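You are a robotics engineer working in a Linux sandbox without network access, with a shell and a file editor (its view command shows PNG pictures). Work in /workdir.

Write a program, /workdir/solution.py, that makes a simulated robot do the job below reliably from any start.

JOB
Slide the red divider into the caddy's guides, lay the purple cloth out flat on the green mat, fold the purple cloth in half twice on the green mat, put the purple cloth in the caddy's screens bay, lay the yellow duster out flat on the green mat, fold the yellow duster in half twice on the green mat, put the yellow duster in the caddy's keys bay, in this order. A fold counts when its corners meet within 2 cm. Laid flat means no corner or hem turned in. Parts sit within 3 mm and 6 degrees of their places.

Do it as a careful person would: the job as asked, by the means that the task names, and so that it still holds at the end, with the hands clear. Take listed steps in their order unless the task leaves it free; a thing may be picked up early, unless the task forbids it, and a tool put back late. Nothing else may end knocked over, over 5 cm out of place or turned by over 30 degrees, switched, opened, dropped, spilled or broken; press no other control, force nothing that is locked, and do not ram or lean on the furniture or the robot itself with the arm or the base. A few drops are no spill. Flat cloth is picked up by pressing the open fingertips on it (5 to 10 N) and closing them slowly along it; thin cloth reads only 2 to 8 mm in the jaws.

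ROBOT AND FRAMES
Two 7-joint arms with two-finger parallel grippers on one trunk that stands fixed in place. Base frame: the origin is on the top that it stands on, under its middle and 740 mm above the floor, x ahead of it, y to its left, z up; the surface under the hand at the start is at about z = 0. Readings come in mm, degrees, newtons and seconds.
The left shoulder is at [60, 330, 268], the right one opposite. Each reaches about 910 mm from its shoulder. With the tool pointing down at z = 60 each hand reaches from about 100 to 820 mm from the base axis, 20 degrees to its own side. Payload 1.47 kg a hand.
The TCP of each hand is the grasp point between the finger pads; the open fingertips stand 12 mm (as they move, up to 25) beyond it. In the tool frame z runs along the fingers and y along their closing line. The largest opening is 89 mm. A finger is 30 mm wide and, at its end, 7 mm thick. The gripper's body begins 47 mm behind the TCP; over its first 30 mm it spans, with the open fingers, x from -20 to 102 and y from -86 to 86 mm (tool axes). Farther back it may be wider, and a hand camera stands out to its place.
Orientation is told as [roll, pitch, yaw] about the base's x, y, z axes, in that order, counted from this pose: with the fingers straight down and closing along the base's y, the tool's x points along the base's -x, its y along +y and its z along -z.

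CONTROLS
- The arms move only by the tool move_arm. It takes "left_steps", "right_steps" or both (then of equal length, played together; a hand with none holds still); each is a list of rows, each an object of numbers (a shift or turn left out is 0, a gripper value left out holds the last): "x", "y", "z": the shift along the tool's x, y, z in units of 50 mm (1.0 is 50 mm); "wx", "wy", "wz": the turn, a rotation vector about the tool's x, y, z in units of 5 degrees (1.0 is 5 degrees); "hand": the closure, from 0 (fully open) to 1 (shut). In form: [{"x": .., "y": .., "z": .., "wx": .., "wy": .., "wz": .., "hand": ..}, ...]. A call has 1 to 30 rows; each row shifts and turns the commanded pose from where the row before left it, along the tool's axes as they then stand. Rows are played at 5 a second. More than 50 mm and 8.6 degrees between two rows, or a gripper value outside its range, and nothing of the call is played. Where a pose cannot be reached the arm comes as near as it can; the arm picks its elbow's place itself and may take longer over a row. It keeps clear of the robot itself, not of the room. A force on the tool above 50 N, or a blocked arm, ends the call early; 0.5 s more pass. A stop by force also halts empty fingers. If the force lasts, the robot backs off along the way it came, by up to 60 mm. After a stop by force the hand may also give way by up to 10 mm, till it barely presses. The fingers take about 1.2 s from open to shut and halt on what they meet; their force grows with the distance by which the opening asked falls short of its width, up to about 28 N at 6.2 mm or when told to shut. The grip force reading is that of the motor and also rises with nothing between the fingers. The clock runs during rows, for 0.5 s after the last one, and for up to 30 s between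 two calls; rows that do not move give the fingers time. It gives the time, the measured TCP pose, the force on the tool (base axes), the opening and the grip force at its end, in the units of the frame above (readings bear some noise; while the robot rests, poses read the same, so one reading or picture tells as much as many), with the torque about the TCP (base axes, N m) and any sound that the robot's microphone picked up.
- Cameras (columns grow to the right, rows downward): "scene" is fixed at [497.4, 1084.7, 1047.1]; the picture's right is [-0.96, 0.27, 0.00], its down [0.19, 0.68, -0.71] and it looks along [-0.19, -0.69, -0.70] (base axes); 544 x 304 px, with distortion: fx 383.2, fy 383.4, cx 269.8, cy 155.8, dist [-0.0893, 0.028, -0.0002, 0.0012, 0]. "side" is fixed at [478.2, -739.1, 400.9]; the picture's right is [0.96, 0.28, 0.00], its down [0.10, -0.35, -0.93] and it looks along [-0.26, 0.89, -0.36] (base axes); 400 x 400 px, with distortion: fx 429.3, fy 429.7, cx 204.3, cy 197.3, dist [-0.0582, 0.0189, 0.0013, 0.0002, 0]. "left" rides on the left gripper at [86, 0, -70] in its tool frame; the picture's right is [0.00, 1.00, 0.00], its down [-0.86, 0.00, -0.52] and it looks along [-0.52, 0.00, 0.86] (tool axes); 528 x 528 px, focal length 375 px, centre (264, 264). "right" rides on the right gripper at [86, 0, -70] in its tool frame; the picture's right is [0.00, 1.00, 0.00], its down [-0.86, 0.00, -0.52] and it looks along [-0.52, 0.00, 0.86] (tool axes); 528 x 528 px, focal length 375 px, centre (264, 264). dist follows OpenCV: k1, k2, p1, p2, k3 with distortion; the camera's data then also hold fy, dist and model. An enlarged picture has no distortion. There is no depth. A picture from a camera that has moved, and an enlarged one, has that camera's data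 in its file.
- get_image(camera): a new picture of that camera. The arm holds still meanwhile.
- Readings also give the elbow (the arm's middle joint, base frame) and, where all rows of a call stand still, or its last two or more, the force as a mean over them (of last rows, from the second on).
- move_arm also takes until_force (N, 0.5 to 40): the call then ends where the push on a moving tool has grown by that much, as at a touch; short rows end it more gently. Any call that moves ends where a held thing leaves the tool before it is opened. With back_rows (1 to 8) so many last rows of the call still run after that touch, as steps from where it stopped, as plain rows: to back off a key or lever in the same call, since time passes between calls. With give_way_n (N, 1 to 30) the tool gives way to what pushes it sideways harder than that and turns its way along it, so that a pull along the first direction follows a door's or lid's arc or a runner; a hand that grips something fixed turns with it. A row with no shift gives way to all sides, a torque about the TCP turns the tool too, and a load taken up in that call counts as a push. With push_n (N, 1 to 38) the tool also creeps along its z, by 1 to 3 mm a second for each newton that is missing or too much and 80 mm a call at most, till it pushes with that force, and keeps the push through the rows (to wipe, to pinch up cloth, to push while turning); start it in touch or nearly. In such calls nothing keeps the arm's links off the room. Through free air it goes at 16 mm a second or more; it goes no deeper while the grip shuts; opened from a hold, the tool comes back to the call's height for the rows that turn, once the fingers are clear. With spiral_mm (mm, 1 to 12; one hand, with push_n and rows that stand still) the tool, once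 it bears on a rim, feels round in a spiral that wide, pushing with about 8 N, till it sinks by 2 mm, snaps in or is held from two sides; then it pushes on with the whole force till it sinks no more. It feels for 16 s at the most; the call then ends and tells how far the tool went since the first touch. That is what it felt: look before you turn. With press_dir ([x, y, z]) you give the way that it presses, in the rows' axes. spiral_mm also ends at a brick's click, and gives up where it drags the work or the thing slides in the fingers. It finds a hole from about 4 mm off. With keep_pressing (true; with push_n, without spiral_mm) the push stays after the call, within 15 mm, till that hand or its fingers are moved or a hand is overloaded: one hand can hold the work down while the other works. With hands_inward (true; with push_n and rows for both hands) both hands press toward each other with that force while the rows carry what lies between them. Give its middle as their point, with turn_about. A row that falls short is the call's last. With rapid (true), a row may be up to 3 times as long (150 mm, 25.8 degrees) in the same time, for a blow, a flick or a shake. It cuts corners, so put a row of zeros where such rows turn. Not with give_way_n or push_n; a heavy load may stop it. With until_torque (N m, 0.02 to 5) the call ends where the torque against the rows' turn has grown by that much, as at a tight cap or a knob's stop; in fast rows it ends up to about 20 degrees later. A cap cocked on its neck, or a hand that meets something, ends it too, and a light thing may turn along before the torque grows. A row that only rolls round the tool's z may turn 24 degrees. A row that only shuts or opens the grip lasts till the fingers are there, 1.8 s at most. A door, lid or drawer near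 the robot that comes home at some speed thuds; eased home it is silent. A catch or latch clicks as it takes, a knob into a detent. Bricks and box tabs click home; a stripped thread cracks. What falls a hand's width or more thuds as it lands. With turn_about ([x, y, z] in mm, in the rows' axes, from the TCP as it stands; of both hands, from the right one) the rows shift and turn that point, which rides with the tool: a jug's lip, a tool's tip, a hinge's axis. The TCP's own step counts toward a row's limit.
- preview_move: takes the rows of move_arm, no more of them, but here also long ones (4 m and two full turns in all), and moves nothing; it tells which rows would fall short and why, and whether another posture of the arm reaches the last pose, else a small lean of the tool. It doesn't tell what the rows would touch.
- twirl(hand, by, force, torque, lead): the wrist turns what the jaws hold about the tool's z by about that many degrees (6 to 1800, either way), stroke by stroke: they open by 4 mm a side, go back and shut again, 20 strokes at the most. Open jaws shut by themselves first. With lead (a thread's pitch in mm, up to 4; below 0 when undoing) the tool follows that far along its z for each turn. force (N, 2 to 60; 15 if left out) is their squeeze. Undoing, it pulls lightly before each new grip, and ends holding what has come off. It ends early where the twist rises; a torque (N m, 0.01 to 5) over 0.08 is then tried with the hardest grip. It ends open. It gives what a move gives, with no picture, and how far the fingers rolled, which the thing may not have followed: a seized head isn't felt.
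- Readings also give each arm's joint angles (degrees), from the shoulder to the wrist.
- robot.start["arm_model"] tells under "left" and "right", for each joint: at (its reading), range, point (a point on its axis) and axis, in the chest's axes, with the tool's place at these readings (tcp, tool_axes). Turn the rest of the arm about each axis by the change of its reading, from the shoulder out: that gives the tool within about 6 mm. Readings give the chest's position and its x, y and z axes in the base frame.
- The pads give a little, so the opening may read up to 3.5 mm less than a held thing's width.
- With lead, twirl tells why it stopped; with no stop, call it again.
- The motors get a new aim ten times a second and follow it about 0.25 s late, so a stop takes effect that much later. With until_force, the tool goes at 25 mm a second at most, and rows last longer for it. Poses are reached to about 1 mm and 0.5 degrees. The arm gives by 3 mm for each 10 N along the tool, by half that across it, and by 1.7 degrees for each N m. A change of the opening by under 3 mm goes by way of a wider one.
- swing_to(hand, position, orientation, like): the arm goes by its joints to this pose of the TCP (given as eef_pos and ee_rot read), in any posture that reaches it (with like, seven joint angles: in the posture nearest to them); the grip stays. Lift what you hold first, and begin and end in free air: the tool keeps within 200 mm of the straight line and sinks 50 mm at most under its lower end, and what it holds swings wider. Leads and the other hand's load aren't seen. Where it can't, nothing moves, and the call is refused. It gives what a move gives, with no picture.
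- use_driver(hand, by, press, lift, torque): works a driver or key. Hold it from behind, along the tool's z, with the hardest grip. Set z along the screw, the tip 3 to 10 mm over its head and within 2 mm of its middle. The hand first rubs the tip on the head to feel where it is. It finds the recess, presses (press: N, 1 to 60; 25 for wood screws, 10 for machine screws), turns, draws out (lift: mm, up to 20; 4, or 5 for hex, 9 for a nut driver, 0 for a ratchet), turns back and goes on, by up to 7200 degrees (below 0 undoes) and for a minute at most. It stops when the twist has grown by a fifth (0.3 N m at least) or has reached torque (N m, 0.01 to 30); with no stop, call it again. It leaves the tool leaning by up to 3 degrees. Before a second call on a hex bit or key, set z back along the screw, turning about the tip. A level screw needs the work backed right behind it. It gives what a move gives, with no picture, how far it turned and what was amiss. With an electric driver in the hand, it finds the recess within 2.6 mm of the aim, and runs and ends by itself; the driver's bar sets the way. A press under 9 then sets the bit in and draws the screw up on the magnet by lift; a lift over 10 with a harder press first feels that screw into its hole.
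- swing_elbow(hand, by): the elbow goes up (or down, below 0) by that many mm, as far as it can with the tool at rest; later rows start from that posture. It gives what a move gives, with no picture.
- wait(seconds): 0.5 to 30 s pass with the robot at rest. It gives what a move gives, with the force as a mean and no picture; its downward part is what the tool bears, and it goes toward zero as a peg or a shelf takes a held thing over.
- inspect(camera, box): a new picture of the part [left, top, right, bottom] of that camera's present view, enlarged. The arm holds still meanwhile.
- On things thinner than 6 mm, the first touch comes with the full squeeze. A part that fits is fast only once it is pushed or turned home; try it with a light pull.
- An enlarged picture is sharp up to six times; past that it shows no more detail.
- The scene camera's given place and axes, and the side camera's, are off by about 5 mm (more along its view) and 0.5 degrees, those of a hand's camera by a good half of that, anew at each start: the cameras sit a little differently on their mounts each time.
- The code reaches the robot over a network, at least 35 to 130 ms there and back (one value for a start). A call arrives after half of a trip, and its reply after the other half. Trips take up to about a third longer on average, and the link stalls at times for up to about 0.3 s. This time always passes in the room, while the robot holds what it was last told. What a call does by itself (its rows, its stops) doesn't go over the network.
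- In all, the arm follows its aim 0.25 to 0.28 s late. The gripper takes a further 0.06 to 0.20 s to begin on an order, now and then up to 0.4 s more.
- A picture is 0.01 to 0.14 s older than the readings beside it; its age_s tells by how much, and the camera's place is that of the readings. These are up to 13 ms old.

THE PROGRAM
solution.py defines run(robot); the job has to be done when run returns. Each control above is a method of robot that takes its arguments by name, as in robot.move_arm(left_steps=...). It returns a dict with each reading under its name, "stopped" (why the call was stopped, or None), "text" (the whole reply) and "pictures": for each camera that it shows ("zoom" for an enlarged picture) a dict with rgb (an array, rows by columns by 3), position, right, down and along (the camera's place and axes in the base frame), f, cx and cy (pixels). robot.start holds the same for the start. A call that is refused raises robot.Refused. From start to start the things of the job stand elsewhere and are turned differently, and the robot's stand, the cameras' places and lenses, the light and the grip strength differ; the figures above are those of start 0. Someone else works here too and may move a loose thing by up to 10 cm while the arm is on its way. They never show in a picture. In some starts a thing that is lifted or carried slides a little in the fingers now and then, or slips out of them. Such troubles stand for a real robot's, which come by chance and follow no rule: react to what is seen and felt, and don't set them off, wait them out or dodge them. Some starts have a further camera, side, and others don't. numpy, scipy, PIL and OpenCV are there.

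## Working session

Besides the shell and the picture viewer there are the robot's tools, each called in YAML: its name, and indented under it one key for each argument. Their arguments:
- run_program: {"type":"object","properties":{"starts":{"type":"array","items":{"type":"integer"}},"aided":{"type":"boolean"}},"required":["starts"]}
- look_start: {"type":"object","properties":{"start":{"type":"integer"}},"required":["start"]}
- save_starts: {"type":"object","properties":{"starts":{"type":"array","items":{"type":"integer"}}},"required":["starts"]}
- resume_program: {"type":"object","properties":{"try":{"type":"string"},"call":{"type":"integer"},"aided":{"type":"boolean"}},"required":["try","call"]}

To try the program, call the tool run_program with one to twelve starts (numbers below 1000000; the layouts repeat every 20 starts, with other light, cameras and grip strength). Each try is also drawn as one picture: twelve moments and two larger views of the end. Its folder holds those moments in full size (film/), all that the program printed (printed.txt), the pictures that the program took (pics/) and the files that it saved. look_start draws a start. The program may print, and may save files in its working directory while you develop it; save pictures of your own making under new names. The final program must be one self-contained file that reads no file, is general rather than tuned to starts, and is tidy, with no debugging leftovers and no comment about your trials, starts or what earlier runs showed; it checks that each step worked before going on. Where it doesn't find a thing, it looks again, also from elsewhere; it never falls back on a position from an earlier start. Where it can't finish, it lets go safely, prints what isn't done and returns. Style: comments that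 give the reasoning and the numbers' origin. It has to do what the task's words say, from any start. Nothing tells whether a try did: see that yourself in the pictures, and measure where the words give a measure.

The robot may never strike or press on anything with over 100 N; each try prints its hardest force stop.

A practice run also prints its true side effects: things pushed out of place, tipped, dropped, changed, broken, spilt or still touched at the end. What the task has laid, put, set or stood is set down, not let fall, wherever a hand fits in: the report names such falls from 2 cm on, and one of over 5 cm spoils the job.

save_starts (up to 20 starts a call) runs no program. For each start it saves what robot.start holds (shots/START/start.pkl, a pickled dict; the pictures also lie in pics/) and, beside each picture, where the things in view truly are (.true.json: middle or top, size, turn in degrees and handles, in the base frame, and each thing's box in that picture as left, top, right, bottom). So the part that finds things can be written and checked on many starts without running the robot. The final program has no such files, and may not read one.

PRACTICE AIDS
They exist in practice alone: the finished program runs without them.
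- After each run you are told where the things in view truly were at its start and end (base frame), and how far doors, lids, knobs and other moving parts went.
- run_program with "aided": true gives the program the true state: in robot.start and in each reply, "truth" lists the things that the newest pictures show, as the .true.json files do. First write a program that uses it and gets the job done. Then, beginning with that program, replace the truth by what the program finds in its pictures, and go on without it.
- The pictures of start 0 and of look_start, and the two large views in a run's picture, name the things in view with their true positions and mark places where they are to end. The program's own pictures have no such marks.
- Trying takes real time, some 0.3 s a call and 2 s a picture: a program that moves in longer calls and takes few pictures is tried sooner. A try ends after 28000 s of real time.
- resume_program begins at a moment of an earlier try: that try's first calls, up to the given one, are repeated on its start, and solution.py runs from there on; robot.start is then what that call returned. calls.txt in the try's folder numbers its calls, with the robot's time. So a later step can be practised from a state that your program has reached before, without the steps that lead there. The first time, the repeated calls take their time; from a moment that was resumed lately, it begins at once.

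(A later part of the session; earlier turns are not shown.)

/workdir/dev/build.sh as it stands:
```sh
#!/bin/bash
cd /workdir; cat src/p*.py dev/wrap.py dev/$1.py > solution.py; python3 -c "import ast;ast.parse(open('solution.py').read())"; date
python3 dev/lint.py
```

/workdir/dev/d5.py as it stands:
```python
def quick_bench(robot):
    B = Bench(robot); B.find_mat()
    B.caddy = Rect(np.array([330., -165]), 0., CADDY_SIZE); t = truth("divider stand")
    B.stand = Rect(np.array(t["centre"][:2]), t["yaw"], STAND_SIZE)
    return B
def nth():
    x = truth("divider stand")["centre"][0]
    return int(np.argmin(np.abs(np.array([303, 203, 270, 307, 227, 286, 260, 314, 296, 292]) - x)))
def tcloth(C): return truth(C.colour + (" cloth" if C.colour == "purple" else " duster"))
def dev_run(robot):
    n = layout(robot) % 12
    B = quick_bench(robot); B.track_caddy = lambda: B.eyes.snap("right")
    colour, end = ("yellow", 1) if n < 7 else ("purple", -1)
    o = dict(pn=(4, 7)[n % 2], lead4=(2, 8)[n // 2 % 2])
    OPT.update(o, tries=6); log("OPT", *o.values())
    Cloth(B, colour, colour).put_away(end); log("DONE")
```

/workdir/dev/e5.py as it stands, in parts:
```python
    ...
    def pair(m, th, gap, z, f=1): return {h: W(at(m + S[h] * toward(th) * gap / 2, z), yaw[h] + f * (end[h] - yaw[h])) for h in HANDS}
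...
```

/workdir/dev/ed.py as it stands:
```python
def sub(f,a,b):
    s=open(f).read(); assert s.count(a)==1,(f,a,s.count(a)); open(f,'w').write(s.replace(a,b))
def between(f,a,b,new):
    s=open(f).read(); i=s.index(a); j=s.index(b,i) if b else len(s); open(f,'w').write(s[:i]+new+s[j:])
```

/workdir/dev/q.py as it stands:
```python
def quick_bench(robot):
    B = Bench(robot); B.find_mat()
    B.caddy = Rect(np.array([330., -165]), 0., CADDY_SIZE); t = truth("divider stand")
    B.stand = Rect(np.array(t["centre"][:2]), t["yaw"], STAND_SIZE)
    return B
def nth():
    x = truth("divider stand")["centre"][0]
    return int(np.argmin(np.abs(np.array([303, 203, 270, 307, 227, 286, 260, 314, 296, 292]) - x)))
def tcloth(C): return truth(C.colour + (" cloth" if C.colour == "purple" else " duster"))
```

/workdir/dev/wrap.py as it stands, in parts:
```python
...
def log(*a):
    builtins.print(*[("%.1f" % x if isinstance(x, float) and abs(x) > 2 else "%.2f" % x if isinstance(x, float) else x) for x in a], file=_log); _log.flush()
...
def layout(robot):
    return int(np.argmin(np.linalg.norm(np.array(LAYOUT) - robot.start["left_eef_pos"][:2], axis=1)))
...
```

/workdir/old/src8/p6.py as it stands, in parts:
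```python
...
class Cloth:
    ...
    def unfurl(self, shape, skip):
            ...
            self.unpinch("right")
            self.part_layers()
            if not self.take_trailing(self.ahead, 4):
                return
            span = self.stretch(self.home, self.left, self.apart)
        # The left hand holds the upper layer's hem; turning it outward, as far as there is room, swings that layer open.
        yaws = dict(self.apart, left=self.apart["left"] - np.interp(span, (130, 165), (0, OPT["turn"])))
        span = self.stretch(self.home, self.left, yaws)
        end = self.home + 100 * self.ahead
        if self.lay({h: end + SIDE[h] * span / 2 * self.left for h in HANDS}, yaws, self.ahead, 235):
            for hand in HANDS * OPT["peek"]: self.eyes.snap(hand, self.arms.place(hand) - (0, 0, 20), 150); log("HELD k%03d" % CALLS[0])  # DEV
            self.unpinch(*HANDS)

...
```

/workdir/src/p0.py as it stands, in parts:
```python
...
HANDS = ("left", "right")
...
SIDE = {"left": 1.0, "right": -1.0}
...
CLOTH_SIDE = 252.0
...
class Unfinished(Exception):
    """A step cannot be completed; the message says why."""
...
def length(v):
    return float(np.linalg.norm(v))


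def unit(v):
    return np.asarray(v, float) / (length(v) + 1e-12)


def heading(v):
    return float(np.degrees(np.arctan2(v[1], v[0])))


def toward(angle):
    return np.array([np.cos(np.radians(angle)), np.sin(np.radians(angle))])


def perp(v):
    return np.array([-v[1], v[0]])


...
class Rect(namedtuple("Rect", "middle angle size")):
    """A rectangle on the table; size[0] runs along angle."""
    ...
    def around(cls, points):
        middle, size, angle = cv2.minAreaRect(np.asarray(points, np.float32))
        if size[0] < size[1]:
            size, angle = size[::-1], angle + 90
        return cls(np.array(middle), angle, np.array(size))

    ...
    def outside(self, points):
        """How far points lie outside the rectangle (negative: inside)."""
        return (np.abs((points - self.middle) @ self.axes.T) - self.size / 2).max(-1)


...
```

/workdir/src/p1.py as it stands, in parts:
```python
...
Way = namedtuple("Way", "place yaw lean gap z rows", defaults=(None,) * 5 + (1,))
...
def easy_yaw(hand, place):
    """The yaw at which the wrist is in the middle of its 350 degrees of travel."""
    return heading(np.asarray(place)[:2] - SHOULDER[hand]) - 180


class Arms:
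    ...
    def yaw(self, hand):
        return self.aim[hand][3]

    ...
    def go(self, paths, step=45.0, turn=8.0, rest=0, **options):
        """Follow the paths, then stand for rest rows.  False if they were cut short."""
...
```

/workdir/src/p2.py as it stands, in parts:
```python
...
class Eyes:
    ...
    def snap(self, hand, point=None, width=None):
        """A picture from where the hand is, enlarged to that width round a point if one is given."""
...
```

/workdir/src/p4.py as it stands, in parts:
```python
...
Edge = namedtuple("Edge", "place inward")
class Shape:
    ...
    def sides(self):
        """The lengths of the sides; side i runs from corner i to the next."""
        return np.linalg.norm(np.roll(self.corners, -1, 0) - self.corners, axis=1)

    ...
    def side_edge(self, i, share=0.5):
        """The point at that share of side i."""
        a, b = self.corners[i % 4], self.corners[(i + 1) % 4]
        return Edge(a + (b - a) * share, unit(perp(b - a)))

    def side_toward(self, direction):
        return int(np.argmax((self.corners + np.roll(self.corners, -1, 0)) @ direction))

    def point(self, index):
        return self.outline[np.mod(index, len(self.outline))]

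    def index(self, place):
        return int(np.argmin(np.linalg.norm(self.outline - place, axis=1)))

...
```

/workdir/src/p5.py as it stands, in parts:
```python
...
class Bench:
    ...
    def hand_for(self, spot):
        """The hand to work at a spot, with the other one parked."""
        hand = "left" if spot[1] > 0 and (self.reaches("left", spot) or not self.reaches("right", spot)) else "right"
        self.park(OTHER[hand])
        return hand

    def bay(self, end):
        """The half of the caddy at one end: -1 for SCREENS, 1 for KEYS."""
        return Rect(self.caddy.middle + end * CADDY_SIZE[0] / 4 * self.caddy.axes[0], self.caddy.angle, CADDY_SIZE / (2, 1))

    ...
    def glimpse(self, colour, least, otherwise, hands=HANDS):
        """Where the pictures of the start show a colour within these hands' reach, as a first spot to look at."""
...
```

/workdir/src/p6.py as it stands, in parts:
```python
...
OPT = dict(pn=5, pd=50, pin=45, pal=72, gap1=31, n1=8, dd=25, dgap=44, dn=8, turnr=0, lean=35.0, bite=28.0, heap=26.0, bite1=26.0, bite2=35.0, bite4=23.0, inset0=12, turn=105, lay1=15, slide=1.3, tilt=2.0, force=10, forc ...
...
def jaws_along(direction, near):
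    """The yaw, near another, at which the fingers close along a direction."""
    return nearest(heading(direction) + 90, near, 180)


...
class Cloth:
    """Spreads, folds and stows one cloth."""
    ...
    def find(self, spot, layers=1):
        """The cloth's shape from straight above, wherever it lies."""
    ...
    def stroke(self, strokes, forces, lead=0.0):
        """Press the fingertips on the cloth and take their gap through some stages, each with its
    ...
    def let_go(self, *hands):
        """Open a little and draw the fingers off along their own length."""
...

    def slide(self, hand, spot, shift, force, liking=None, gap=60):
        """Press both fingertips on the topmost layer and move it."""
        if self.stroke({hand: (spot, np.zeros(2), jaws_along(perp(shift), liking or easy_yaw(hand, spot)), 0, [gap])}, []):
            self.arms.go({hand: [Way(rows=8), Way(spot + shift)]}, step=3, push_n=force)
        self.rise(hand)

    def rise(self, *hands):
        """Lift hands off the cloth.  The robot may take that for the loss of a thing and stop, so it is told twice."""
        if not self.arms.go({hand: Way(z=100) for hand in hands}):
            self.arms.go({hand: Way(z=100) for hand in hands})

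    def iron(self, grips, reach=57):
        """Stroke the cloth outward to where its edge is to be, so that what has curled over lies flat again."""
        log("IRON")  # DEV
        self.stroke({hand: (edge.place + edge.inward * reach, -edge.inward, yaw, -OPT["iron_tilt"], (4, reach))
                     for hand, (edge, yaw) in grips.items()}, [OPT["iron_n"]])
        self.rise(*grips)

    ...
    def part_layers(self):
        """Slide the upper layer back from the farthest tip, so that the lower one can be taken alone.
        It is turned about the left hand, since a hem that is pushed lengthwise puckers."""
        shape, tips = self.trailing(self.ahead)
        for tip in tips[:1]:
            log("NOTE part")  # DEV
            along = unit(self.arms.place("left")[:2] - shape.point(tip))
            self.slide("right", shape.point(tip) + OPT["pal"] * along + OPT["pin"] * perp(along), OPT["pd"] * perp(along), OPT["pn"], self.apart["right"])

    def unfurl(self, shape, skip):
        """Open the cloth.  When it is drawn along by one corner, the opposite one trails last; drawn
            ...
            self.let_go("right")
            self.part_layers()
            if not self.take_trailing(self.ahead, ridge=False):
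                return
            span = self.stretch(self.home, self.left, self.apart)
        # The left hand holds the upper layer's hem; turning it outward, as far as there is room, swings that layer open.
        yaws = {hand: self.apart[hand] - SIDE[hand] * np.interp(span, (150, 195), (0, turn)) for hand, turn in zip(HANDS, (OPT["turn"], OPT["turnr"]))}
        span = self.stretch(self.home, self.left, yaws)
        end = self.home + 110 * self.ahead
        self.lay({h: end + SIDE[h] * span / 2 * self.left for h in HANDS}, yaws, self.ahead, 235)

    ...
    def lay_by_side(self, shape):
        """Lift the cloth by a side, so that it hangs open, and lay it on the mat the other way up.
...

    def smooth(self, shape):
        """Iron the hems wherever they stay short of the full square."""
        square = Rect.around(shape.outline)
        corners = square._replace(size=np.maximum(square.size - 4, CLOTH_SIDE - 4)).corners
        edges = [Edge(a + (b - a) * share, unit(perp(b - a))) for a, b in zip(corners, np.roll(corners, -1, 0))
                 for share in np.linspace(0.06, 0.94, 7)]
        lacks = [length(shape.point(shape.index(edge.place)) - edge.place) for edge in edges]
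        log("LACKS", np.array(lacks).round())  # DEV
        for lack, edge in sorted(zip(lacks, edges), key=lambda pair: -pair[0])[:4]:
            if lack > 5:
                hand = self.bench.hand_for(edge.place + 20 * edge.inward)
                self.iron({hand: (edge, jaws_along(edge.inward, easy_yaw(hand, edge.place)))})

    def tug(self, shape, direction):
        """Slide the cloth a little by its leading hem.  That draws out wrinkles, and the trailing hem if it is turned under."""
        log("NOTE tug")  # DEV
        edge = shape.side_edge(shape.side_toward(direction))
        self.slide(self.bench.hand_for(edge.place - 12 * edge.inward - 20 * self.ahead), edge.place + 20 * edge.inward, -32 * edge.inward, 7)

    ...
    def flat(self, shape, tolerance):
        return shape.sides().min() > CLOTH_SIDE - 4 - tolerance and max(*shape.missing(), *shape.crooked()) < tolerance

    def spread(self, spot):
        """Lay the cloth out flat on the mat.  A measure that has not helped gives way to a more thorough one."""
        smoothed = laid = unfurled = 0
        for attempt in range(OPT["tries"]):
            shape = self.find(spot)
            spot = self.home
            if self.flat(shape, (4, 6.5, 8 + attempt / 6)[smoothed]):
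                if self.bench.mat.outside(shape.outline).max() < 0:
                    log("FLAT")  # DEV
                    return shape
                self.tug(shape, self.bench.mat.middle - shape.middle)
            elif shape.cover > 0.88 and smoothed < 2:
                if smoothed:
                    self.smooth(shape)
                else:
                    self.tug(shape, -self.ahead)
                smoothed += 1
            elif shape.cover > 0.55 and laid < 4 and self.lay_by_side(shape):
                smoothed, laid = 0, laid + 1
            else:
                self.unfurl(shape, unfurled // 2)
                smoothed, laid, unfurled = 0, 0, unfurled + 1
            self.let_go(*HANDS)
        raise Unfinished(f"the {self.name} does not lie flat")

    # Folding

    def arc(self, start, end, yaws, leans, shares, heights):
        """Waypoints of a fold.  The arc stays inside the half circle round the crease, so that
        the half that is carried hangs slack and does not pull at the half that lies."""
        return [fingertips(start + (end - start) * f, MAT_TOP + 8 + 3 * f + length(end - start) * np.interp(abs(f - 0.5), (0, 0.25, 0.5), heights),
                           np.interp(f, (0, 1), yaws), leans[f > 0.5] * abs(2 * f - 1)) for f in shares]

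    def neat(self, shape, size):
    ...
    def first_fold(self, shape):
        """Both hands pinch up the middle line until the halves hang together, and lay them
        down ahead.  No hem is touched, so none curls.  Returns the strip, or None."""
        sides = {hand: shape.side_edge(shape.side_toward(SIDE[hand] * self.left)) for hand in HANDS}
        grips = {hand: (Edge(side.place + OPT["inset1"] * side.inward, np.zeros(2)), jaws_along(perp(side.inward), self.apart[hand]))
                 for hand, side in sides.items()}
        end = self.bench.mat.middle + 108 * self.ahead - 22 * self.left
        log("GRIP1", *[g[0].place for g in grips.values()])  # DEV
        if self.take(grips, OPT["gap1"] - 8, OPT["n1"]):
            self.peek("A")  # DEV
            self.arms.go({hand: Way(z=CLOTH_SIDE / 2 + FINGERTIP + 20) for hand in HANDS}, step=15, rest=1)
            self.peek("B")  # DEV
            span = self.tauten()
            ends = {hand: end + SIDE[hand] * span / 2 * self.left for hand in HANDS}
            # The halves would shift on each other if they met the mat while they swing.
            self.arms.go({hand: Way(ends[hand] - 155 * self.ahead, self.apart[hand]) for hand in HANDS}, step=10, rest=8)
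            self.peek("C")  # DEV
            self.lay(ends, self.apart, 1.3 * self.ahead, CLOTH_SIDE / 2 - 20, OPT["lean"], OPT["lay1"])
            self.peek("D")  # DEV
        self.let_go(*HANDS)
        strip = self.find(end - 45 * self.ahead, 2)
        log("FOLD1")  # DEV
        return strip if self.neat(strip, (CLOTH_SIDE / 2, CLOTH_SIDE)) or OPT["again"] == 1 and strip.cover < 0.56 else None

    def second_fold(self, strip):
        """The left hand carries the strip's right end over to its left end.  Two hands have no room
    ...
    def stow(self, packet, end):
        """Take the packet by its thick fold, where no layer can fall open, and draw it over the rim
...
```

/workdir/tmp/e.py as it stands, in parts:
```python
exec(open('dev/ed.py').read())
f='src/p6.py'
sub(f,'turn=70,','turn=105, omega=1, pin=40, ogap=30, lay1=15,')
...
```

```bash
cd /workdir && mkdir -p old/src9 && cp src/*.py old/src9/ && cat dev/ed.py && python3 - <<'EOF'
exec(open('dev/ed.py').read())
f='src/p6.py'
sub(f,'gap1=31','gap1=33'); sub(f,'dgap=44','dgap=41')
sub(f,'''        sides = {hand: shape.side_edge(shape.side_toward(SIDE[hand] * self.left)) for hand in HANDS}
        grips = {hand: (Edge(side.place + OPT["inset1"] * side.inward, np.zeros(2)), jaws_along(perp(side.inward), self.apart[hand]))
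                 for hand, side in sides.items()}
''','''        grips = {}
        for hand in HANDS:
            side = shape.side_edge(shape.side_toward(SIDE[hand] * self.left))
            # 1 mm is added since the far hem, which was held, looks a little short.
            spot = shape.crossings(side.place + OPT["inset1"] * side.inward, perp(side.inward)).mean(0) + self.ahead
            spot = spot + OPT.get("inject", {}).get(hand, 0) * self.ahead  # DEV
            grips[hand] = (Edge(spot, np.zeros(2)), jaws_along(perp(side.inward), self.apart[hand]))
''')
sub('src/p4.py','''    def point(self, index):''','''    def crossings(self, spot, direction):
        """Where a band, 24 mm wide, through a spot leaves the cloth: along a direction and against it."""
        along, aside = ((self.outline - spot) @ np.array([direction, perp(direction)]).T).T
        along = along[np.abs(aside) < 12]
        return np.array([spot + direction * np.median(along[way * (along - along.mean()) > 0]) for way in (1, -1)])

    def point(self, index):''')
between(f,'    def slide(self','    def rise(self','''    def slide(self, moves, force, gap=60, turn=0.0):
        """Press both fingertips on the topmost layer and move it; moves maps a hand to (spot, shift, yaw)."""
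        if self.stroke({hand: (spot, np.zeros(2), yaw, 0, [gap]) for hand, (spot, _, yaw) in moves.items()}, []):
            self.arms.go({hand: [Way(rows=8), Way(spot + shift, yaw + turn)] for hand, (spot, shift, yaw) in moves.items()},
                         step=3, push_n=force)
        self.rise(*moves)

''')
sub(f,'''            self.slide("right", shape.point(tip) + OPT["pal"] * along + OPT["pin"] * perp(along), OPT["pd"] * perp(along), OPT["pn"], self.apart["right"])''',
'''            spot = shape.point(tip) + OPT["pal"] * along + OPT["pin"] * perp(along)
            self.slide({"right": (spot, OPT["pd"] * perp(along), jaws_along(along, self.apart["right"]))}, OPT["pn"])''')
sub(f,'''        self.slide(self.bench.hand_for(edge.place - 12 * edge.inward - 20 * self.ahead), edge.place + 20 * edge.inward, -32 * edge.inward, 7)''',
'''        hand = self.bench.hand_for(edge.place - 12 * edge.inward - 20 * self.ahead)
        self.slide({hand: (edge.place + 20 * edge.inward, -32 * edge.inward, jaws_along(perp(edge.inward), easy_yaw(hand, edge.place)))}, 7)''')
between(f,'    def smooth(self','    def tug(self','''    def lacking(self, shape):
        """Places on the full square, each with how far the cloth stays short of it; the worst come first."""
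        square = Rect.around(shape.outline)
        corners = square._replace(size=np.maximum(square.size - 4, CLOTH_SIDE - 4)).corners
        edges = [Edge(a + (b - a) * share, unit(perp(b - a))) for a, b in zip(corners, np.roll(corners, -1, 0))
                 for share in np.linspace(0.06, 0.94, 7)]
        lacks = [length(shape.point(shape.index(edge.place)) - edge.place) for edge in edges]
        log("LACKS", np.array(lacks).round())  # DEV
        return sorted(zip(lacks, edges), key=lambda pair: -pair[0])

    def smooth(self, shape):
        """Iron the hems where they lack most.  Ironing where it is not needed only makes wrinkles."""
        places = self.lacking(shape)[:3]
        for lack, edge in places:
            if lack > max(5, 0.45 * places[0][0]):
                hand = self.bench.hand_for(edge.place + 20 * edge.inward)
                self.iron({hand: (edge, jaws_along(edge.inward, easy_yaw(hand, edge.place)))})

''')
between(f,'    def spread(self','    # Folding','''    def spread(self, spot):
        """Lay the cloth out flat on the mat.  A measure that has not helped gives way to a more thorough one."""
        smoothed = laid = unfurled = 0
        for attempt in range(OPT["tries"]):
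            shape = self.find(spot)
            spot = self.home
            if self.flat(shape, min(4 + 2 * smoothed, 8) + attempt / 6):
                if self.bench.mat.outside(shape.outline).max() < 0:
                    log("FLAT")  # DEV
                    return shape
                self.tug(shape, self.bench.mat.middle - shape.middle)
            elif shape.cover > 0.88 and smoothed < 4:
                if smoothed % 2:
                    self.smooth(shape)
                else:
                    self.tug(shape, self.lacking(shape)[0][1].inward if smoothed else -self.ahead)
                smoothed += 1
            elif shape.cover > 0.55 and laid < 4 and self.lay_by_side(shape):
                smoothed, laid = 1, laid + 1
            else:
                self.unfurl(shape, unfurled // 2)
                smoothed, laid, unfurled = 0, 0, unfurled + 1
            self.let_go(*HANDS)
        raise Unfinished(f"the {self.name} does not lie flat")

''')
sub(f,'end = self.home + 110 * self.ahead','end = self.home + 100 * self.ahead')
EOF
cat > dev/b9.py <<'EOF'
def dev_run(robot):
    n = layout(robot) % 12
    B = quick_bench(robot); B.track_caddy = lambda: B.eyes.snap("right")
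    colour, end = ("yellow", 1) if n < 6 else ("purple", -1)
    o = dict(inject={HANDS[n // 2 % 2]: (-12.6, 12.6)[n % 2]}, sn=(3, 6, 4.5)[n // 4], lead4=5)
    OPT.update(o, tries=8, peek=0); log("OPT", *o.values())
    C = Cloth(B, colour, colour)
    s = C.spread(B.glimpse(colour, 4000, C.home))
    c = np.array(tcloth(C)["own_corners"]); o = [int(np.argmax((c - c.mean(0))[:, :2] @ v)) for v in ((-1, 1), (1, 1), (-1, -1), (1, -1))]
    log("ORDER", o)
    corners = lambda: np.array(tcloth(C)["own_corners"])[o][:, :2]
    strip = C.first_fold(s)
    for _ in range(2):
        c = corners(); top, low = c[[0, 2]], c[[1, 3]]
        if np.linalg.norm(top - low, axis=1).max() < 9: break
        def spots(q):
            u = unit(q[0] - q[1]); v = -perp(u)
            return {"left": q[0] - 32 * u + 52 * v, "right": q[1] + 32 * u + 52 * v}, heading(v)
        (a, ha), (b, hb) = spots(top), spots(low)
        C.slide({h: (a[h], b[h] - a[h], jaws_along(toward(ha), C.apart[h])) for h in HANDS}, OPT["sn"], 60, hb - ha)
        strip = C.find(strip.middle, 2); log("FOLD1")
    packet = C.second_fold(strip)
    C.stow(packet, end)
    for _ in range(2):
        c = corners(); shift = c[:3].mean(0) - c[3]
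        if length(shift) < 6: break
        spot = c[3] + (35, -45)
        C.slide({"right": (spot, shift, jaws_along(C.ahead, B.arms.yaw("right")))}, OPT["sn"], 30)
        C.find(B.bay(end).middle, 4); log("STOWED 0")
    log("DONE")
EOF
cat dev/q.py dev/b9.py > dev/d5.py; dev/build.sh d5
```

```text
def sub(f,a,b):
    s=open(f).read(); assert s.count(a)==1,(f,a,s.count(a)); open(f,'w').write(s.replace(a,b))
def between(f,a,b,new):
    s=open(f).read(); i=s.index(a); j=s.index(b,i) if b else len(s); open(f,'w').write(s[:i]+new+s[j:])
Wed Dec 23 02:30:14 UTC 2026
attr? from_matrix 466
attr? from_matrix 185
unused ['nth']
opt {'taut', 'sn', 'tilt', 'flip', 'arc', 'smfirst'}
```

run_program:
  starts: [0,1,2,3,4,5,6,7,8,9,10,11]
  aided: true

```text
start 0: the program ran to its end; ended at 364 s after 151 calls; force stops 0; side effects: none; picture: runs/064_start0/film.png
truly, at the start (base frame, mm): red divider middle [303.0, -27.0, 34.0], turned -1.0 degrees; purple cloth middle [249.0, 497.0, 20.0], its own corners [[263.0, 506.0, 1.0], [242.0, 410.0, 1.0], [243.0, 420.0, 2.0], [193.0, 580.0, 1.0]], 21% lying open; green mat top [320.0, 190.0, 2.0], turned 90.0 degrees; caddy's screens bay top [240.0, -165.0, 4.0], turned -90.0 degrees; yellow duster middle [456.0, 494.0, 20.0], its own corners [[497.0, 484.0, 1.0], [463.0, 382.0, 1.0], [393.0, 466.0, 38.0], [493.0, 584.0, 1.0]], 28% lying open; caddy's keys bay top [420.0, -165.0, 4.0], turned -90.0 degrees; divider stand middle [303.0, -27.0, 11.0], turned -1.0 degrees; cleaning caddy middle [330.0, -165.0, 23.0], turned -90.0 degrees
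truly, at the end (base frame, mm): red divider middle [303.0, -27.0, 34.0], turned -1.0 degrees; purple cloth middle [249.0, 497.0, 20.0], its own corners [[263.0, 506.0, 1.0], [242.0, 410.0, 1.0], [243.0, 420.0, 2.0], [193.0, 580.0, 1.0]], 21% lying open; green mat top [320.0, 190.0, 2.0], turned 90.0 degrees; caddy's screens bay top [240.0, -165.0, 4.0], turned -90.0 degrees; yellow duster middle [438.0, -133.0, 9.0], its own corners [[387.0, -78.0, 7.0], [387.0, -79.0, 5.0], [371.0, -85.0, 18.0], [383.0, -80.0, 37.0]], 24% lying open; caddy's keys bay top [420.0, -165.0, 4.0], turned -90.0 degrees; cleaning caddy middle [330.0, -165.0, 23.0], turned -90.0 degrees; divider stand middle [303.0, -27.0, 11.0], turned -1.0 degrees; lead plug middle [260.0, -408.0, 7.0], turned 0.0 degrees; lead plug middle [296.0, -428.0, 7.0], turned 0.0 degrees; lead plug middle [188.0, -398.0, 7.0], turned 0.0 degrees

start 1: the program ran to its end; ended at 355 s after 151 calls; force stops 0; side effects: none; picture: runs/064_start1/film.png
truly, at the start (base frame, mm): red divider middle [203.0, -25.0, 34.0], turned -8.0 degrees; purple cloth middle [248.0, 497.0, 20.0], its own corners [[263.0, 506.0, 1.0], [242.0, 410.0, 1.0], [242.0, 420.0, 2.0], [193.0, 580.0, 1.0]], 21% lying open; green mat top [320.0, 190.0, 2.0], turned 90.0 degrees; caddy's screens bay top [240.0, -165.0, 4.0], turned -90.0 degrees; yellow duster middle [456.0, 494.0, 20.0], its own corners [[497.0, 484.0, 1.0], [463.0, 382.0, 1.0], [393.0, 466.0, 38.0], [493.0, 584.0, 1.0]], 28% lying open; caddy's keys bay top [420.0, -165.0, 4.0], turned -90.0 degrees; divider stand middle [203.0, -25.0, 11.0], turned -8.0 degrees; cleaning caddy middle [330.0, -165.0, 23.0], turned -90.0 degrees
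truly, at the end (base frame, mm): red divider middle [203.0, -25.0, 34.0], turned -8.0 degrees; purple cloth middle [248.0, 497.0, 20.0], its own corners [[263.0, 506.0, 1.0], [242.0, 410.0, 1.0], [242.0, 420.0, 2.0], [193.0, 580.0, 1.0]], 21% lying open; green mat top [320.0, 190.0, 2.0], turned 90.0 degrees; caddy's screens bay top [240.0, -165.0, 4.0], turned -90.0 degrees; yellow duster middle [450.0, -139.0, 10.0], its own corners [[396.0, -84.0, 15.0], [404.0, -78.0, 5.0], [383.0, -92.0, 24.0], [418.0, -78.0, 32.0]], 25% lying open; caddy's keys bay top [420.0, -165.0, 4.0], turned -90.0 degrees; cleaning caddy middle [330.0, -165.0, 23.0], turned -90.0 degrees; divider stand middle [203.0, -25.0, 11.0], turned -8.0 degrees; lead plug middle [260.0, -408.0, 7.0], turned 0.0 degrees; lead plug middle [296.0, -428.0, 7.0], turned 0.0 degrees

start 2: the program ran to its end; ended at 374 s after 155 calls; force stops 0; side effects: none; picture: runs/064_start2/film.png
truly, at the start (base frame, mm): red divider middle [270.0, -32.0, 34.0], turned -4.0 degrees; purple cloth middle [249.0, 497.0, 20.0], its own corners [[263.0, 506.0, 1.0], [242.0, 410.0, 1.0], [243.0, 420.0, 2.0], [193.0, 580.0, 1.0]], 21% lying open; green mat top [320.0, 190.0, 2.0], turned 90.0 degrees; caddy's screens bay top [240.0, -165.0, 4.0], turned -90.0 degrees; yellow duster middle [456.0, 494.0, 20.0], its own corners [[497.0, 484.0, 1.0], [463.0, 382.0, 1.0], [393.0, 466.0, 38.0], [493.0, 584.0, 1.0]], 28% lying open; caddy's keys bay top [420.0, -165.0, 4.0], turned -90.0 degrees; divider stand middle [270.0, -32.0, 11.0], turned -4.0 degrees; cleaning caddy middle [330.0, -165.0, 23.0], turned -90.0 degrees
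truly, at the end (base frame, mm): red divider middle [270.0, -32.0, 34.0], turned -4.0 degrees; purple cloth middle [249.0, 497.0, 20.0], its own corners [[263.0, 506.0, 1.0], [242.0, 410.0, 1.0], [243.0, 420.0, 2.0], [193.0, 580.0, 1.0]], 21% lying open; green mat top [320.0, 190.0, 2.0], turned 90.0 degrees; caddy's screens bay top [240.0, -165.0, 4.0], turned -90.0 degrees; yellow duster middle [448.0, -134.0, 10.0], its own corners [[399.0, -78.0, 10.0], [401.0, -78.0, 5.0], [385.0, -86.0, 25.0], [407.0, -78.0, 41.0]], 24% lying open; caddy's keys bay top [420.0, -165.0, 4.0], turned -90.0 degrees; cleaning caddy middle [330.0, -165.0, 23.0], turned -90.0 degrees; divider stand middle [270.0, -32.0, 11.0], turned -4.0 degrees; lead plug middle [260.0, -408.0, 7.0], turned 0.0 degrees; lead plug middle [296.0, -428.0, 7.0], turned 0.0 degrees; lead plug middle [188.0, -398.0, 7.0], turned 0.0 degrees

start 3: the program ran to its end; ended at 383 s after 155 calls; force stops 0; side effects: none; picture: runs/064_start3/film.png
truly, at the start (base frame, mm): red divider middle [307.0, -29.0, 34.0], turned 1.0 degrees; purple cloth middle [248.0, 497.0, 20.0], its own corners [[263.0, 506.0, 1.0], [242.0, 410.0, 1.0], [242.0, 420.0, 2.0], [193.0, 580.0, 1.0]], 21% lying open; green mat top [320.0, 190.0, 2.0], turned 90.0 degrees; caddy's screens bay top [240.0, -165.0, 4.0], turned -90.0 degrees; yellow duster middle [456.0, 494.0, 20.0], its own corners [[497.0, 484.0, 1.0], [463.0, 382.0, 1.0], [393.0, 466.0, 38.0], [493.0, 584.0, 1.0]], 28% lying open; caddy's keys bay top [420.0, -165.0, 4.0], turned -90.0 degrees; divider stand middle [307.0, -29.0, 11.0], turned 1.0 degrees; cleaning caddy middle [330.0, -165.0, 23.0], turned -90.0 degrees
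truly, at the end (base frame, mm): red divider middle [307.0, -29.0, 34.0], turned 1.0 degrees; purple cloth middle [248.0, 497.0, 20.0], its own corners [[263.0, 506.0, 1.0], [242.0, 410.0, 1.0], [242.0, 420.0, 2.0], [193.0, 580.0, 1.0]], 21% lying open; green mat top [320.0, 190.0, 2.0], turned 90.0 degrees; caddy's screens bay top [240.0, -165.0, 4.0], turned -90.0 degrees; yellow duster middle [437.0, -139.0, 7.0], its own corners [[379.0, -78.0, 9.0], [383.0, -80.0, 5.0], [372.0, -90.0, 20.0], [385.0, -85.0, 29.0]], 25% lying open; caddy's keys bay top [420.0, -165.0, 4.0], turned -90.0 degrees; cleaning caddy middle [330.0, -165.0, 23.0], turned -90.0 degrees; divider stand middle [307.0, -29.0, 11.0], turned 1.0 degrees; lead plug middle [260.0, -408.0, 7.0], turned 0.0 degrees; lead plug middle [296.0, -428.0, 7.0], turned 0.0 degrees; lead plug middle [188.0, -398.0, 7.0], turned 0.0 degrees

start 4: the program ran to its end; ended at 397 s after 167 calls; force stops 0; side effects: none; picture: runs/064_start4/film.png
truly, at the start (base frame, mm): red divider middle [227.0, -31.0, 34.0], turned 3.0 degrees; purple cloth middle [249.0, 497.0, 20.0], its own corners [[263.0, 506.0, 1.0], [242.0, 410.0, 1.0], [243.0, 420.0, 2.0], [193.0, 580.0, 1.0]], 21% lying open; green mat top [320.0, 190.0, 2.0], turned 90.0 degrees; caddy's screens bay top [240.0, -165.0, 4.0], turned -90.0 degrees; yellow duster middle [456.0, 494.0, 20.0], its own corners [[497.0, 484.0, 1.0], [463.0, 382.0, 1.0], [393.0, 466.0, 38.0], [493.0, 584.0, 1.0]], 28% lying open; caddy's keys bay top [420.0, -165.0, 4.0], turned -90.0 degrees; divider stand middle [227.0, -31.0, 11.0], turned 3.0 degrees; cleaning caddy middle [330.0, -165.0, 23.0], turned -90.0 degrees
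truly, at the end (base frame, mm): red divider middle [227.0, -31.0, 34.0], turned 3.0 degrees; purple cloth middle [249.0, 497.0, 20.0], its own corners [[263.0, 506.0, 1.0], [242.0, 410.0, 1.0], [243.0, 420.0, 2.0], [193.0, 580.0, 1.0]], 21% lying open; green mat top [320.0, 190.0, 2.0], turned 90.0 degrees; caddy's screens bay top [240.0, -165.0, 4.0], turned -90.0 degrees; yellow duster middle [421.0, -145.0, 8.0], its own corners [[358.0, -85.0, 6.0], [357.0, -92.0, 5.0], [362.0, -94.0, 19.0], [375.0, -80.0, 7.0]], 25% lying open; caddy's keys bay top [420.0, -165.0, 4.0], turned -90.0 degrees; cleaning caddy middle [330.0, -165.0, 23.0], turned -90.0 degrees; divider stand middle [227.0, -31.0, 11.0], turned 3.0 degrees; lead plug middle [260.0, -408.0, 7.0], turned 0.0 degrees; lead plug middle [296.0, -428.0, 7.0], turned 0.0 degrees

start 5: the program ran to its end; ended at 351 s after 145 calls; force stops 0; side effects: none; picture: runs/064_start5/film.png
truly, at the start (base frame, mm): red divider middle [286.0, -30.0, 34.0], turned -1.0 degrees; purple cloth middle [248.0, 497.0, 20.0], its own corners [[263.0, 506.0, 1.0], [242.0, 410.0, 1.0], [242.0, 420.0, 2.0], [193.0, 580.0, 1.0]], 21% lying open; green mat top [320.0, 190.0, 2.0], turned 90.0 degrees; caddy's screens bay top [240.0, -165.0, 4.0], turned -90.0 degrees; yellow duster middle [456.0, 494.0, 20.0], its own corners [[497.0, 484.0, 1.0], [463.0, 382.0, 1.0], [393.0, 466.0, 38.0], [493.0, 584.0, 1.0]], 28% lying open; caddy's keys bay top [420.0, -165.0, 4.0], turned -90.0 degrees; divider stand middle [286.0, -30.0, 11.0], turned -1.0 degrees; cleaning caddy middle [330.0, -165.0, 23.0], turned -90.0 degrees
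truly, at the end (base frame, mm): red divider middle [286.0, -30.0, 34.0], turned -1.0 degrees; purple cloth middle [248.0, 497.0, 20.0], its own corners [[263.0, 506.0, 1.0], [242.0, 410.0, 1.0], [242.0, 420.0, 2.0], [193.0, 580.0, 1.0]], 21% lying open; green mat top [320.0, 190.0, 2.0], turned 90.0 degrees; caddy's screens bay top [240.0, -165.0, 4.0], turned -90.0 degrees; yellow duster middle [423.0, -156.0, 8.0], its own corners [[359.0, -102.0, 8.0], [366.0, -96.0, 5.0], [362.0, -100.0, 16.0], [369.0, -87.0, 17.0]], 25% lying open; caddy's keys bay top [420.0, -165.0, 4.0], turned -90.0 degrees; cleaning caddy middle [330.0, -165.0, 23.0], turned -90.0 degrees; divider stand middle [286.0, -30.0, 11.0], turned -1.0 degrees; lead plug middle [260.0, -408.0, 7.0], turned 0.0 degrees; lead plug middle [296.0, -428.0, 7.0], turned 0.0 degrees

start 6: the program ran to its end; ended at 375 s after 143 calls; force stops 0; side effects: none; picture: runs/064_start6/film.png
truly, at the start (base frame, mm): red divider middle [260.0, -25.0, 34.0], turned -7.0 degrees; purple cloth middle [249.0, 497.0, 20.0], its own corners [[263.0, 506.0, 1.0], [242.0, 410.0, 1.0], [243.0, 420.0, 2.0], [193.0, 580.0, 1.0]], 21% lying open; green mat top [320.0, 190.0, 2.0], turned 90.0 degrees; caddy's screens bay top [240.0, -165.0, 4.0], turned -90.0 degrees; yellow duster middle [456.0, 494.0, 20.0], its own corners [[497.0, 484.0, 1.0], [463.0, 382.0, 1.0], [393.0, 466.0, 38.0], [493.0, 584.0, 1.0]], 28% lying open; caddy's keys bay top [420.0, -165.0, 4.0], turned -90.0 degrees; divider stand middle [260.0, -25.0, 11.0], turned -7.0 degrees; cleaning caddy middle [330.0, -165.0, 23.0], turned -90.0 degrees
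truly, at the end (base frame, mm): red divider middle [260.0, -25.0, 34.0], turned -7.0 degrees; purple cloth middle [246.0, -164.0, 8.0], its own corners [[184.0, -101.0, 6.0], [209.0, -95.0, 13.0], [193.0, -98.0, 11.0], [185.0, -102.0, 5.0]], 26% lying open; green mat top [320.0, 190.0, 2.0], turned 90.0 degrees; caddy's screens bay top [240.0, -165.0, 4.0], turned -90.0 degrees; yellow duster middle [456.0, 494.0, 20.0], its own corners [[497.0, 484.0, 1.0], [463.0, 382.0, 1.0], [393.0, 466.0, 38.0], [493.0, 584.0, 1.0]], 28% lying open; caddy's keys bay top [420.0, -165.0, 4.0], turned -90.0 degrees; cleaning caddy middle [330.0, -165.0, 23.0], turned -90.0 degrees; divider stand middle [260.0, -25.0, 11.0], turned -7.0 degrees; lead plug middle [188.0, -398.0, 7.0], turned 0.0 degrees; lead plug middle [260.0, -408.0, 7.0], turned 0.0 degrees; lead plug middle [224.0, -448.0, 7.0], turned 0.0 degrees; lead plug middle [296.0, -428.0, 7.0], turned 0.0 degrees; lead plug middle [152.0, -458.0, 7.0], turned 0.0 degrees

start 7: the program ran to its end; ended at 348 s after 143 calls; force stops 0; side effects: none; picture: runs/064_start7/film.png
truly, at the start (base frame, mm): red divider middle [314.0, -27.0, 34.0], turned -2.0 degrees; purple cloth middle [248.0, 497.0, 20.0], its own corners [[263.0, 506.0, 1.0], [242.0, 410.0, 1.0], [242.0, 420.0, 2.0], [193.0, 580.0, 1.0]], 21% lying open; green mat top [320.0, 190.0, 2.0], turned 90.0 degrees; caddy's screens bay top [240.0, -165.0, 4.0], turned -90.0 degrees; yellow duster middle [456.0, 494.0, 20.0], its own corners [[497.0, 484.0, 1.0], [463.0, 382.0, 1.0], [393.0, 466.0, 38.0], [493.0, 584.0, 1.0]], 28% lying open; caddy's keys bay top [420.0, -165.0, 4.0], turned -90.0 degrees; divider stand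 middle [314.0, -27.0, 11.0], turned -2.0 degrees; cleaning caddy middle [330.0, -165.0, 23.0], turned -90.0 degrees
truly, at the end (base frame, mm): red divider middle [314.0, -27.0, 34.0], turned -2.0 degrees; purple cloth middle [259.0, -136.0, 8.0], its own corners [[202.0, -78.0, 10.0], [212.0, -78.0, 37.0], [193.0, -87.0, 18.0], [199.0, -78.0, 5.0]], 25% lying open; green mat top [320.0, 190.0, 2.0], turned 90.0 degrees; caddy's screens bay top [240.0, -165.0, 4.0], turned -90.0 degrees; yellow duster middle [456.0, 494.0, 20.0], its own corners [[497.0, 484.0, 1.0], [463.0, 382.0, 1.0], [393.0, 466.0, 38.0], [493.0, 584.0, 1.0]], 28% lying open; caddy's keys bay top [420.0, -165.0, 4.0], turned -90.0 degrees; cleaning caddy middle [330.0, -165.0, 23.0], turned -90.0 degrees; divider stand middle [314.0, -27.0, 11.0], turned -2.0 degrees; lead plug middle [188.0, -398.0, 7.0], turned 0.0 degrees; lead plug middle [260.0, -408.0, 7.0], turned 0.0 degrees; lead plug middle [224.0, -448.0, 7.0], turned 0.0 degrees; lead plug middle [296.0, -428.0, 7.0], turned 0.0 degrees; lead plug middle [152.0, -458.0, 7.0], turned 0.0 degrees

start 8: the program ran to its end; ended at 355 s after 143 calls; force stops 0; side effects: none; picture: runs/064_start8/film.png
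truly, at the start (base frame, mm): red divider middle [296.0, -26.0, 34.0], turned -5.0 degrees; purple cloth middle [249.0, 497.0, 20.0], its own corners [[263.0, 506.0, 1.0], [242.0, 410.0, 1.0], [243.0, 420.0, 2.0], [193.0, 580.0, 1.0]], 21% lying open; green mat top [320.0, 190.0, 2.0], turned 90.0 degrees; caddy's screens bay top [240.0, -165.0, 4.0], turned -90.0 degrees; yellow duster middle [456.0, 494.0, 20.0], its own corners [[497.0, 484.0, 1.0], [463.0, 382.0, 1.0], [393.0, 466.0, 38.0], [493.0, 584.0, 1.0]], 28% lying open; caddy's keys bay top [420.0, -165.0, 4.0], turned -90.0 degrees; divider stand middle [296.0, -26.0, 11.0], turned -5.0 degrees; cleaning caddy middle [330.0, -165.0, 23.0], turned -90.0 degrees
truly, at the end (base frame, mm): red divider middle [296.0, -26.0, 34.0], turned -5.0 degrees; purple cloth middle [265.0, -137.0, 8.0], its own corners [[213.0, -78.0, 8.0], [224.0, -78.0, 39.0], [204.0, -82.0, 21.0], [213.0, -78.0, 5.0]], 25% lying open; green mat top [320.0, 190.0, 2.0], turned 90.0 degrees; caddy's screens bay top [240.0, -165.0, 4.0], turned -90.0 degrees; yellow duster middle [456.0, 494.0, 20.0], its own corners [[497.0, 484.0, 1.0], [463.0, 382.0, 1.0], [393.0, 466.0, 38.0], [493.0, 584.0, 1.0]], 28% lying open; caddy's keys bay top [420.0, -165.0, 4.0], turned -90.0 degrees; cleaning caddy middle [330.0, -165.0, 23.0], turned -90.0 degrees; divider stand middle [296.0, -26.0, 11.0], turned -5.0 degrees; lead plug middle [188.0, -398.0, 7.0], turned 0.0 degrees; lead plug middle [260.0, -408.0, 7.0], turned 0.0 degrees; lead plug middle [224.0, -448.0, 7.0], turned 0.0 degrees; lead plug middle [296.0, -428.0, 7.0], turned 0.0 degrees; lead plug middle [152.0, -458.0, 7.0], turned 0.0 degrees

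start 9: the program ran to its end; ended at 354 s after 150 calls; force stops 0; side effects: none; picture: runs/064_start9/film.png
truly, at the start (base frame, mm): red divider middle [292.0, -31.0, 34.0], turned 5.0 degrees; purple cloth middle [249.0, 497.0, 20.0], its own corners [[263.0, 506.0, 1.0], [242.0, 410.0, 1.0], [243.0, 420.0, 2.0], [193.0, 580.0, 1.0]], 21% lying open; green mat top [320.0, 190.0, 2.0], turned 90.0 degrees; caddy's screens bay top [240.0, -165.0, 4.0], turned -90.0 degrees; yellow duster middle [456.0, 494.0, 20.0], its own corners [[497.0, 484.0, 1.0], [463.0, 382.0, 1.0], [393.0, 466.0, 38.0], [493.0, 584.0, 1.0]], 28% lying open; caddy's keys bay top [420.0, -165.0, 4.0], turned -90.0 degrees; divider stand middle [292.0, -31.0, 11.0], turned 5.0 degrees; cleaning caddy middle [330.0, -165.0, 23.0], turned -90.0 degrees
truly, at the end (base frame, mm): red divider middle [292.0, -31.0, 34.0], turned 5.0 degrees; purple cloth middle [259.0, -135.0, 9.0], its own corners [[201.0, -78.0, 5.0], [212.0, -78.0, 36.0], [198.0, -85.0, 21.0], [204.0, -81.0, 5.0]], 24% lying open; green mat top [320.0, 190.0, 2.0], turned 90.0 degrees; caddy's screens bay top [240.0, -165.0, 4.0], turned -90.0 degrees; yellow duster middle [456.0, 494.0, 20.0], its own corners [[497.0, 484.0, 1.0], [463.0, 382.0, 1.0], [393.0, 466.0, 38.0], [493.0, 584.0, 1.0]], 28% lying open; caddy's keys bay top [420.0, -165.0, 4.0], turned -90.0 degrees; cleaning caddy middle [330.0, -165.0, 23.0], turned -90.0 degrees; divider stand middle [292.0, -31.0, 11.0], turned 5.0 degrees; lead plug middle [188.0, -398.0, 7.0], turned 0.0 degrees; lead plug middle [260.0, -408.0, 7.0], turned 0.0 degrees; lead plug middle [224.0, -448.0, 7.0], turned 0.0 degrees; lead plug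 middle [296.0, -428.0, 7.0], turned 0.0 degrees; lead plug middle [152.0, -458.0, 7.0], turned 0.0 degrees

start 10: the program ran to its end; ended at 452 s after 184 calls; force stops 0; side effects: none; picture: runs/064_start10/film.png
truly, at the start (base frame, mm): red divider middle [285.0, -29.0, 34.0], turned -6.0 degrees; purple cloth middle [248.0, 497.0, 20.0], its own corners [[263.0, 506.0, 1.0], [242.0, 410.0, 1.0], [242.0, 420.0, 2.0], [193.0, 580.0, 1.0]], 21% lying open; green mat top [320.0, 190.0, 2.0], turned 90.0 degrees; caddy's screens bay top [240.0, -165.0, 4.0], turned -90.0 degrees; yellow duster middle [456.0, 494.0, 20.0], its own corners [[497.0, 484.0, 1.0], [463.0, 382.0, 1.0], [393.0, 466.0, 38.0], [493.0, 584.0, 1.0]], 28% lying open; caddy's keys bay top [420.0, -165.0, 4.0], turned -90.0 degrees; divider stand middle [285.0, -29.0, 11.0], turned -6.0 degrees; cleaning caddy middle [330.0, -165.0, 23.0], turned -90.0 degrees
truly, at the end (base frame, mm): red divider middle [285.0, -29.0, 34.0], turned -6.0 degrees; purple cloth middle [243.0, -155.0, 8.0], its own corners [[179.0, -94.0, 5.0], [190.0, -96.0, 21.0], [175.0, -103.0, 12.0], [176.0, -109.0, 5.0]], 26% lying open; green mat top [320.0, 190.0, 2.0], turned 90.0 degrees; caddy's screens bay top [240.0, -165.0, 4.0], turned -90.0 degrees; yellow duster middle [456.0, 494.0, 20.0], its own corners [[497.0, 484.0, 1.0], [463.0, 382.0, 1.0], [393.0, 466.0, 38.0], [493.0, 584.0, 1.0]], 28% lying open; caddy's keys bay top [420.0, -165.0, 4.0], turned -90.0 degrees; cleaning caddy middle [330.0, -165.0, 23.0], turned -90.0 degrees; divider stand middle [285.0, -29.0, 11.0], turned -6.0 degrees; lead plug middle [188.0, -398.0, 7.0], turned 0.0 degrees; lead plug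 middle [260.0, -408.0, 7.0], turned 0.0 degrees; lead plug middle [224.0, -448.0, 7.0], turned 0.0 degrees; lead plug middle [296.0, -428.0, 7.0], turned 0.0 degrees; lead plug middle [152.0, -458.0, 7.0], turned 0.0 degrees

start 11: the program ran to its end; ended at 341 s after 138 calls; force stops 0; side effects: none; picture: runs/064_start11/film.png
truly, at the start (base frame, mm): red divider middle [230.0, -26.0, 34.0], turned -6.0 degrees; purple cloth middle [249.0, 497.0, 20.0], its own corners [[263.0, 506.0, 1.0], [242.0, 410.0, 1.0], [243.0, 420.0, 2.0], [193.0, 580.0, 1.0]], 21% lying open; green mat top [320.0, 190.0, 2.0], turned 90.0 degrees; caddy's screens bay top [240.0, -165.0, 4.0], turned -90.0 degrees; yellow duster middle [456.0, 494.0, 20.0], its own corners [[497.0, 484.0, 1.0], [463.0, 382.0, 1.0], [393.0, 466.0, 38.0], [493.0, 584.0, 1.0]], 28% lying open; divider stand middle [230.0, -26.0, 11.0], turned -6.0 degrees; cleaning caddy middle [330.0, -165.0, 23.0], turned -90.0 degrees
truly, at the end (base frame, mm): red divider middle [230.0, -26.0, 34.0], turned -6.0 degrees; purple cloth middle [237.0, -152.0, 7.0], its own corners [[179.0, -88.0, 5.0], [176.0, -91.0, 10.0], [175.0, -94.0, 14.0], [177.0, -95.0, 5.0]], 27% lying open; green mat top [320.0, 190.0, 2.0], turned 90.0 degrees; caddy's screens bay top [240.0, -165.0, 4.0], turned -90.0 degrees; yellow duster middle [456.0, 494.0, 20.0], its own corners [[497.0, 484.0, 1.0], [463.0, 382.0, 1.0], [393.0, 466.0, 38.0], [493.0, 584.0, 1.0]], 28% lying open; caddy's keys bay top [420.0, -165.0, 4.0], turned -90.0 degrees; cleaning caddy middle [330.0, -165.0, 23.0], turned -90.0 degrees; divider stand middle [230.0, -26.0, 11.0], turned -6.0 degrees; lead plug middle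 [188.0, -398.0, 7.0], turned 0.0 degrees; lead plug middle [260.0, -408.0, 7.0], turned 0.0 degrees; lead plug middle [224.0, -448.0, 7.0], turned 0.0 degrees; lead plug middle [296.0, -428.0, 7.0], turned 0.0 degrees; lead plug middle [152.0, -458.0, 7.0], turned 0.0 degrees
```

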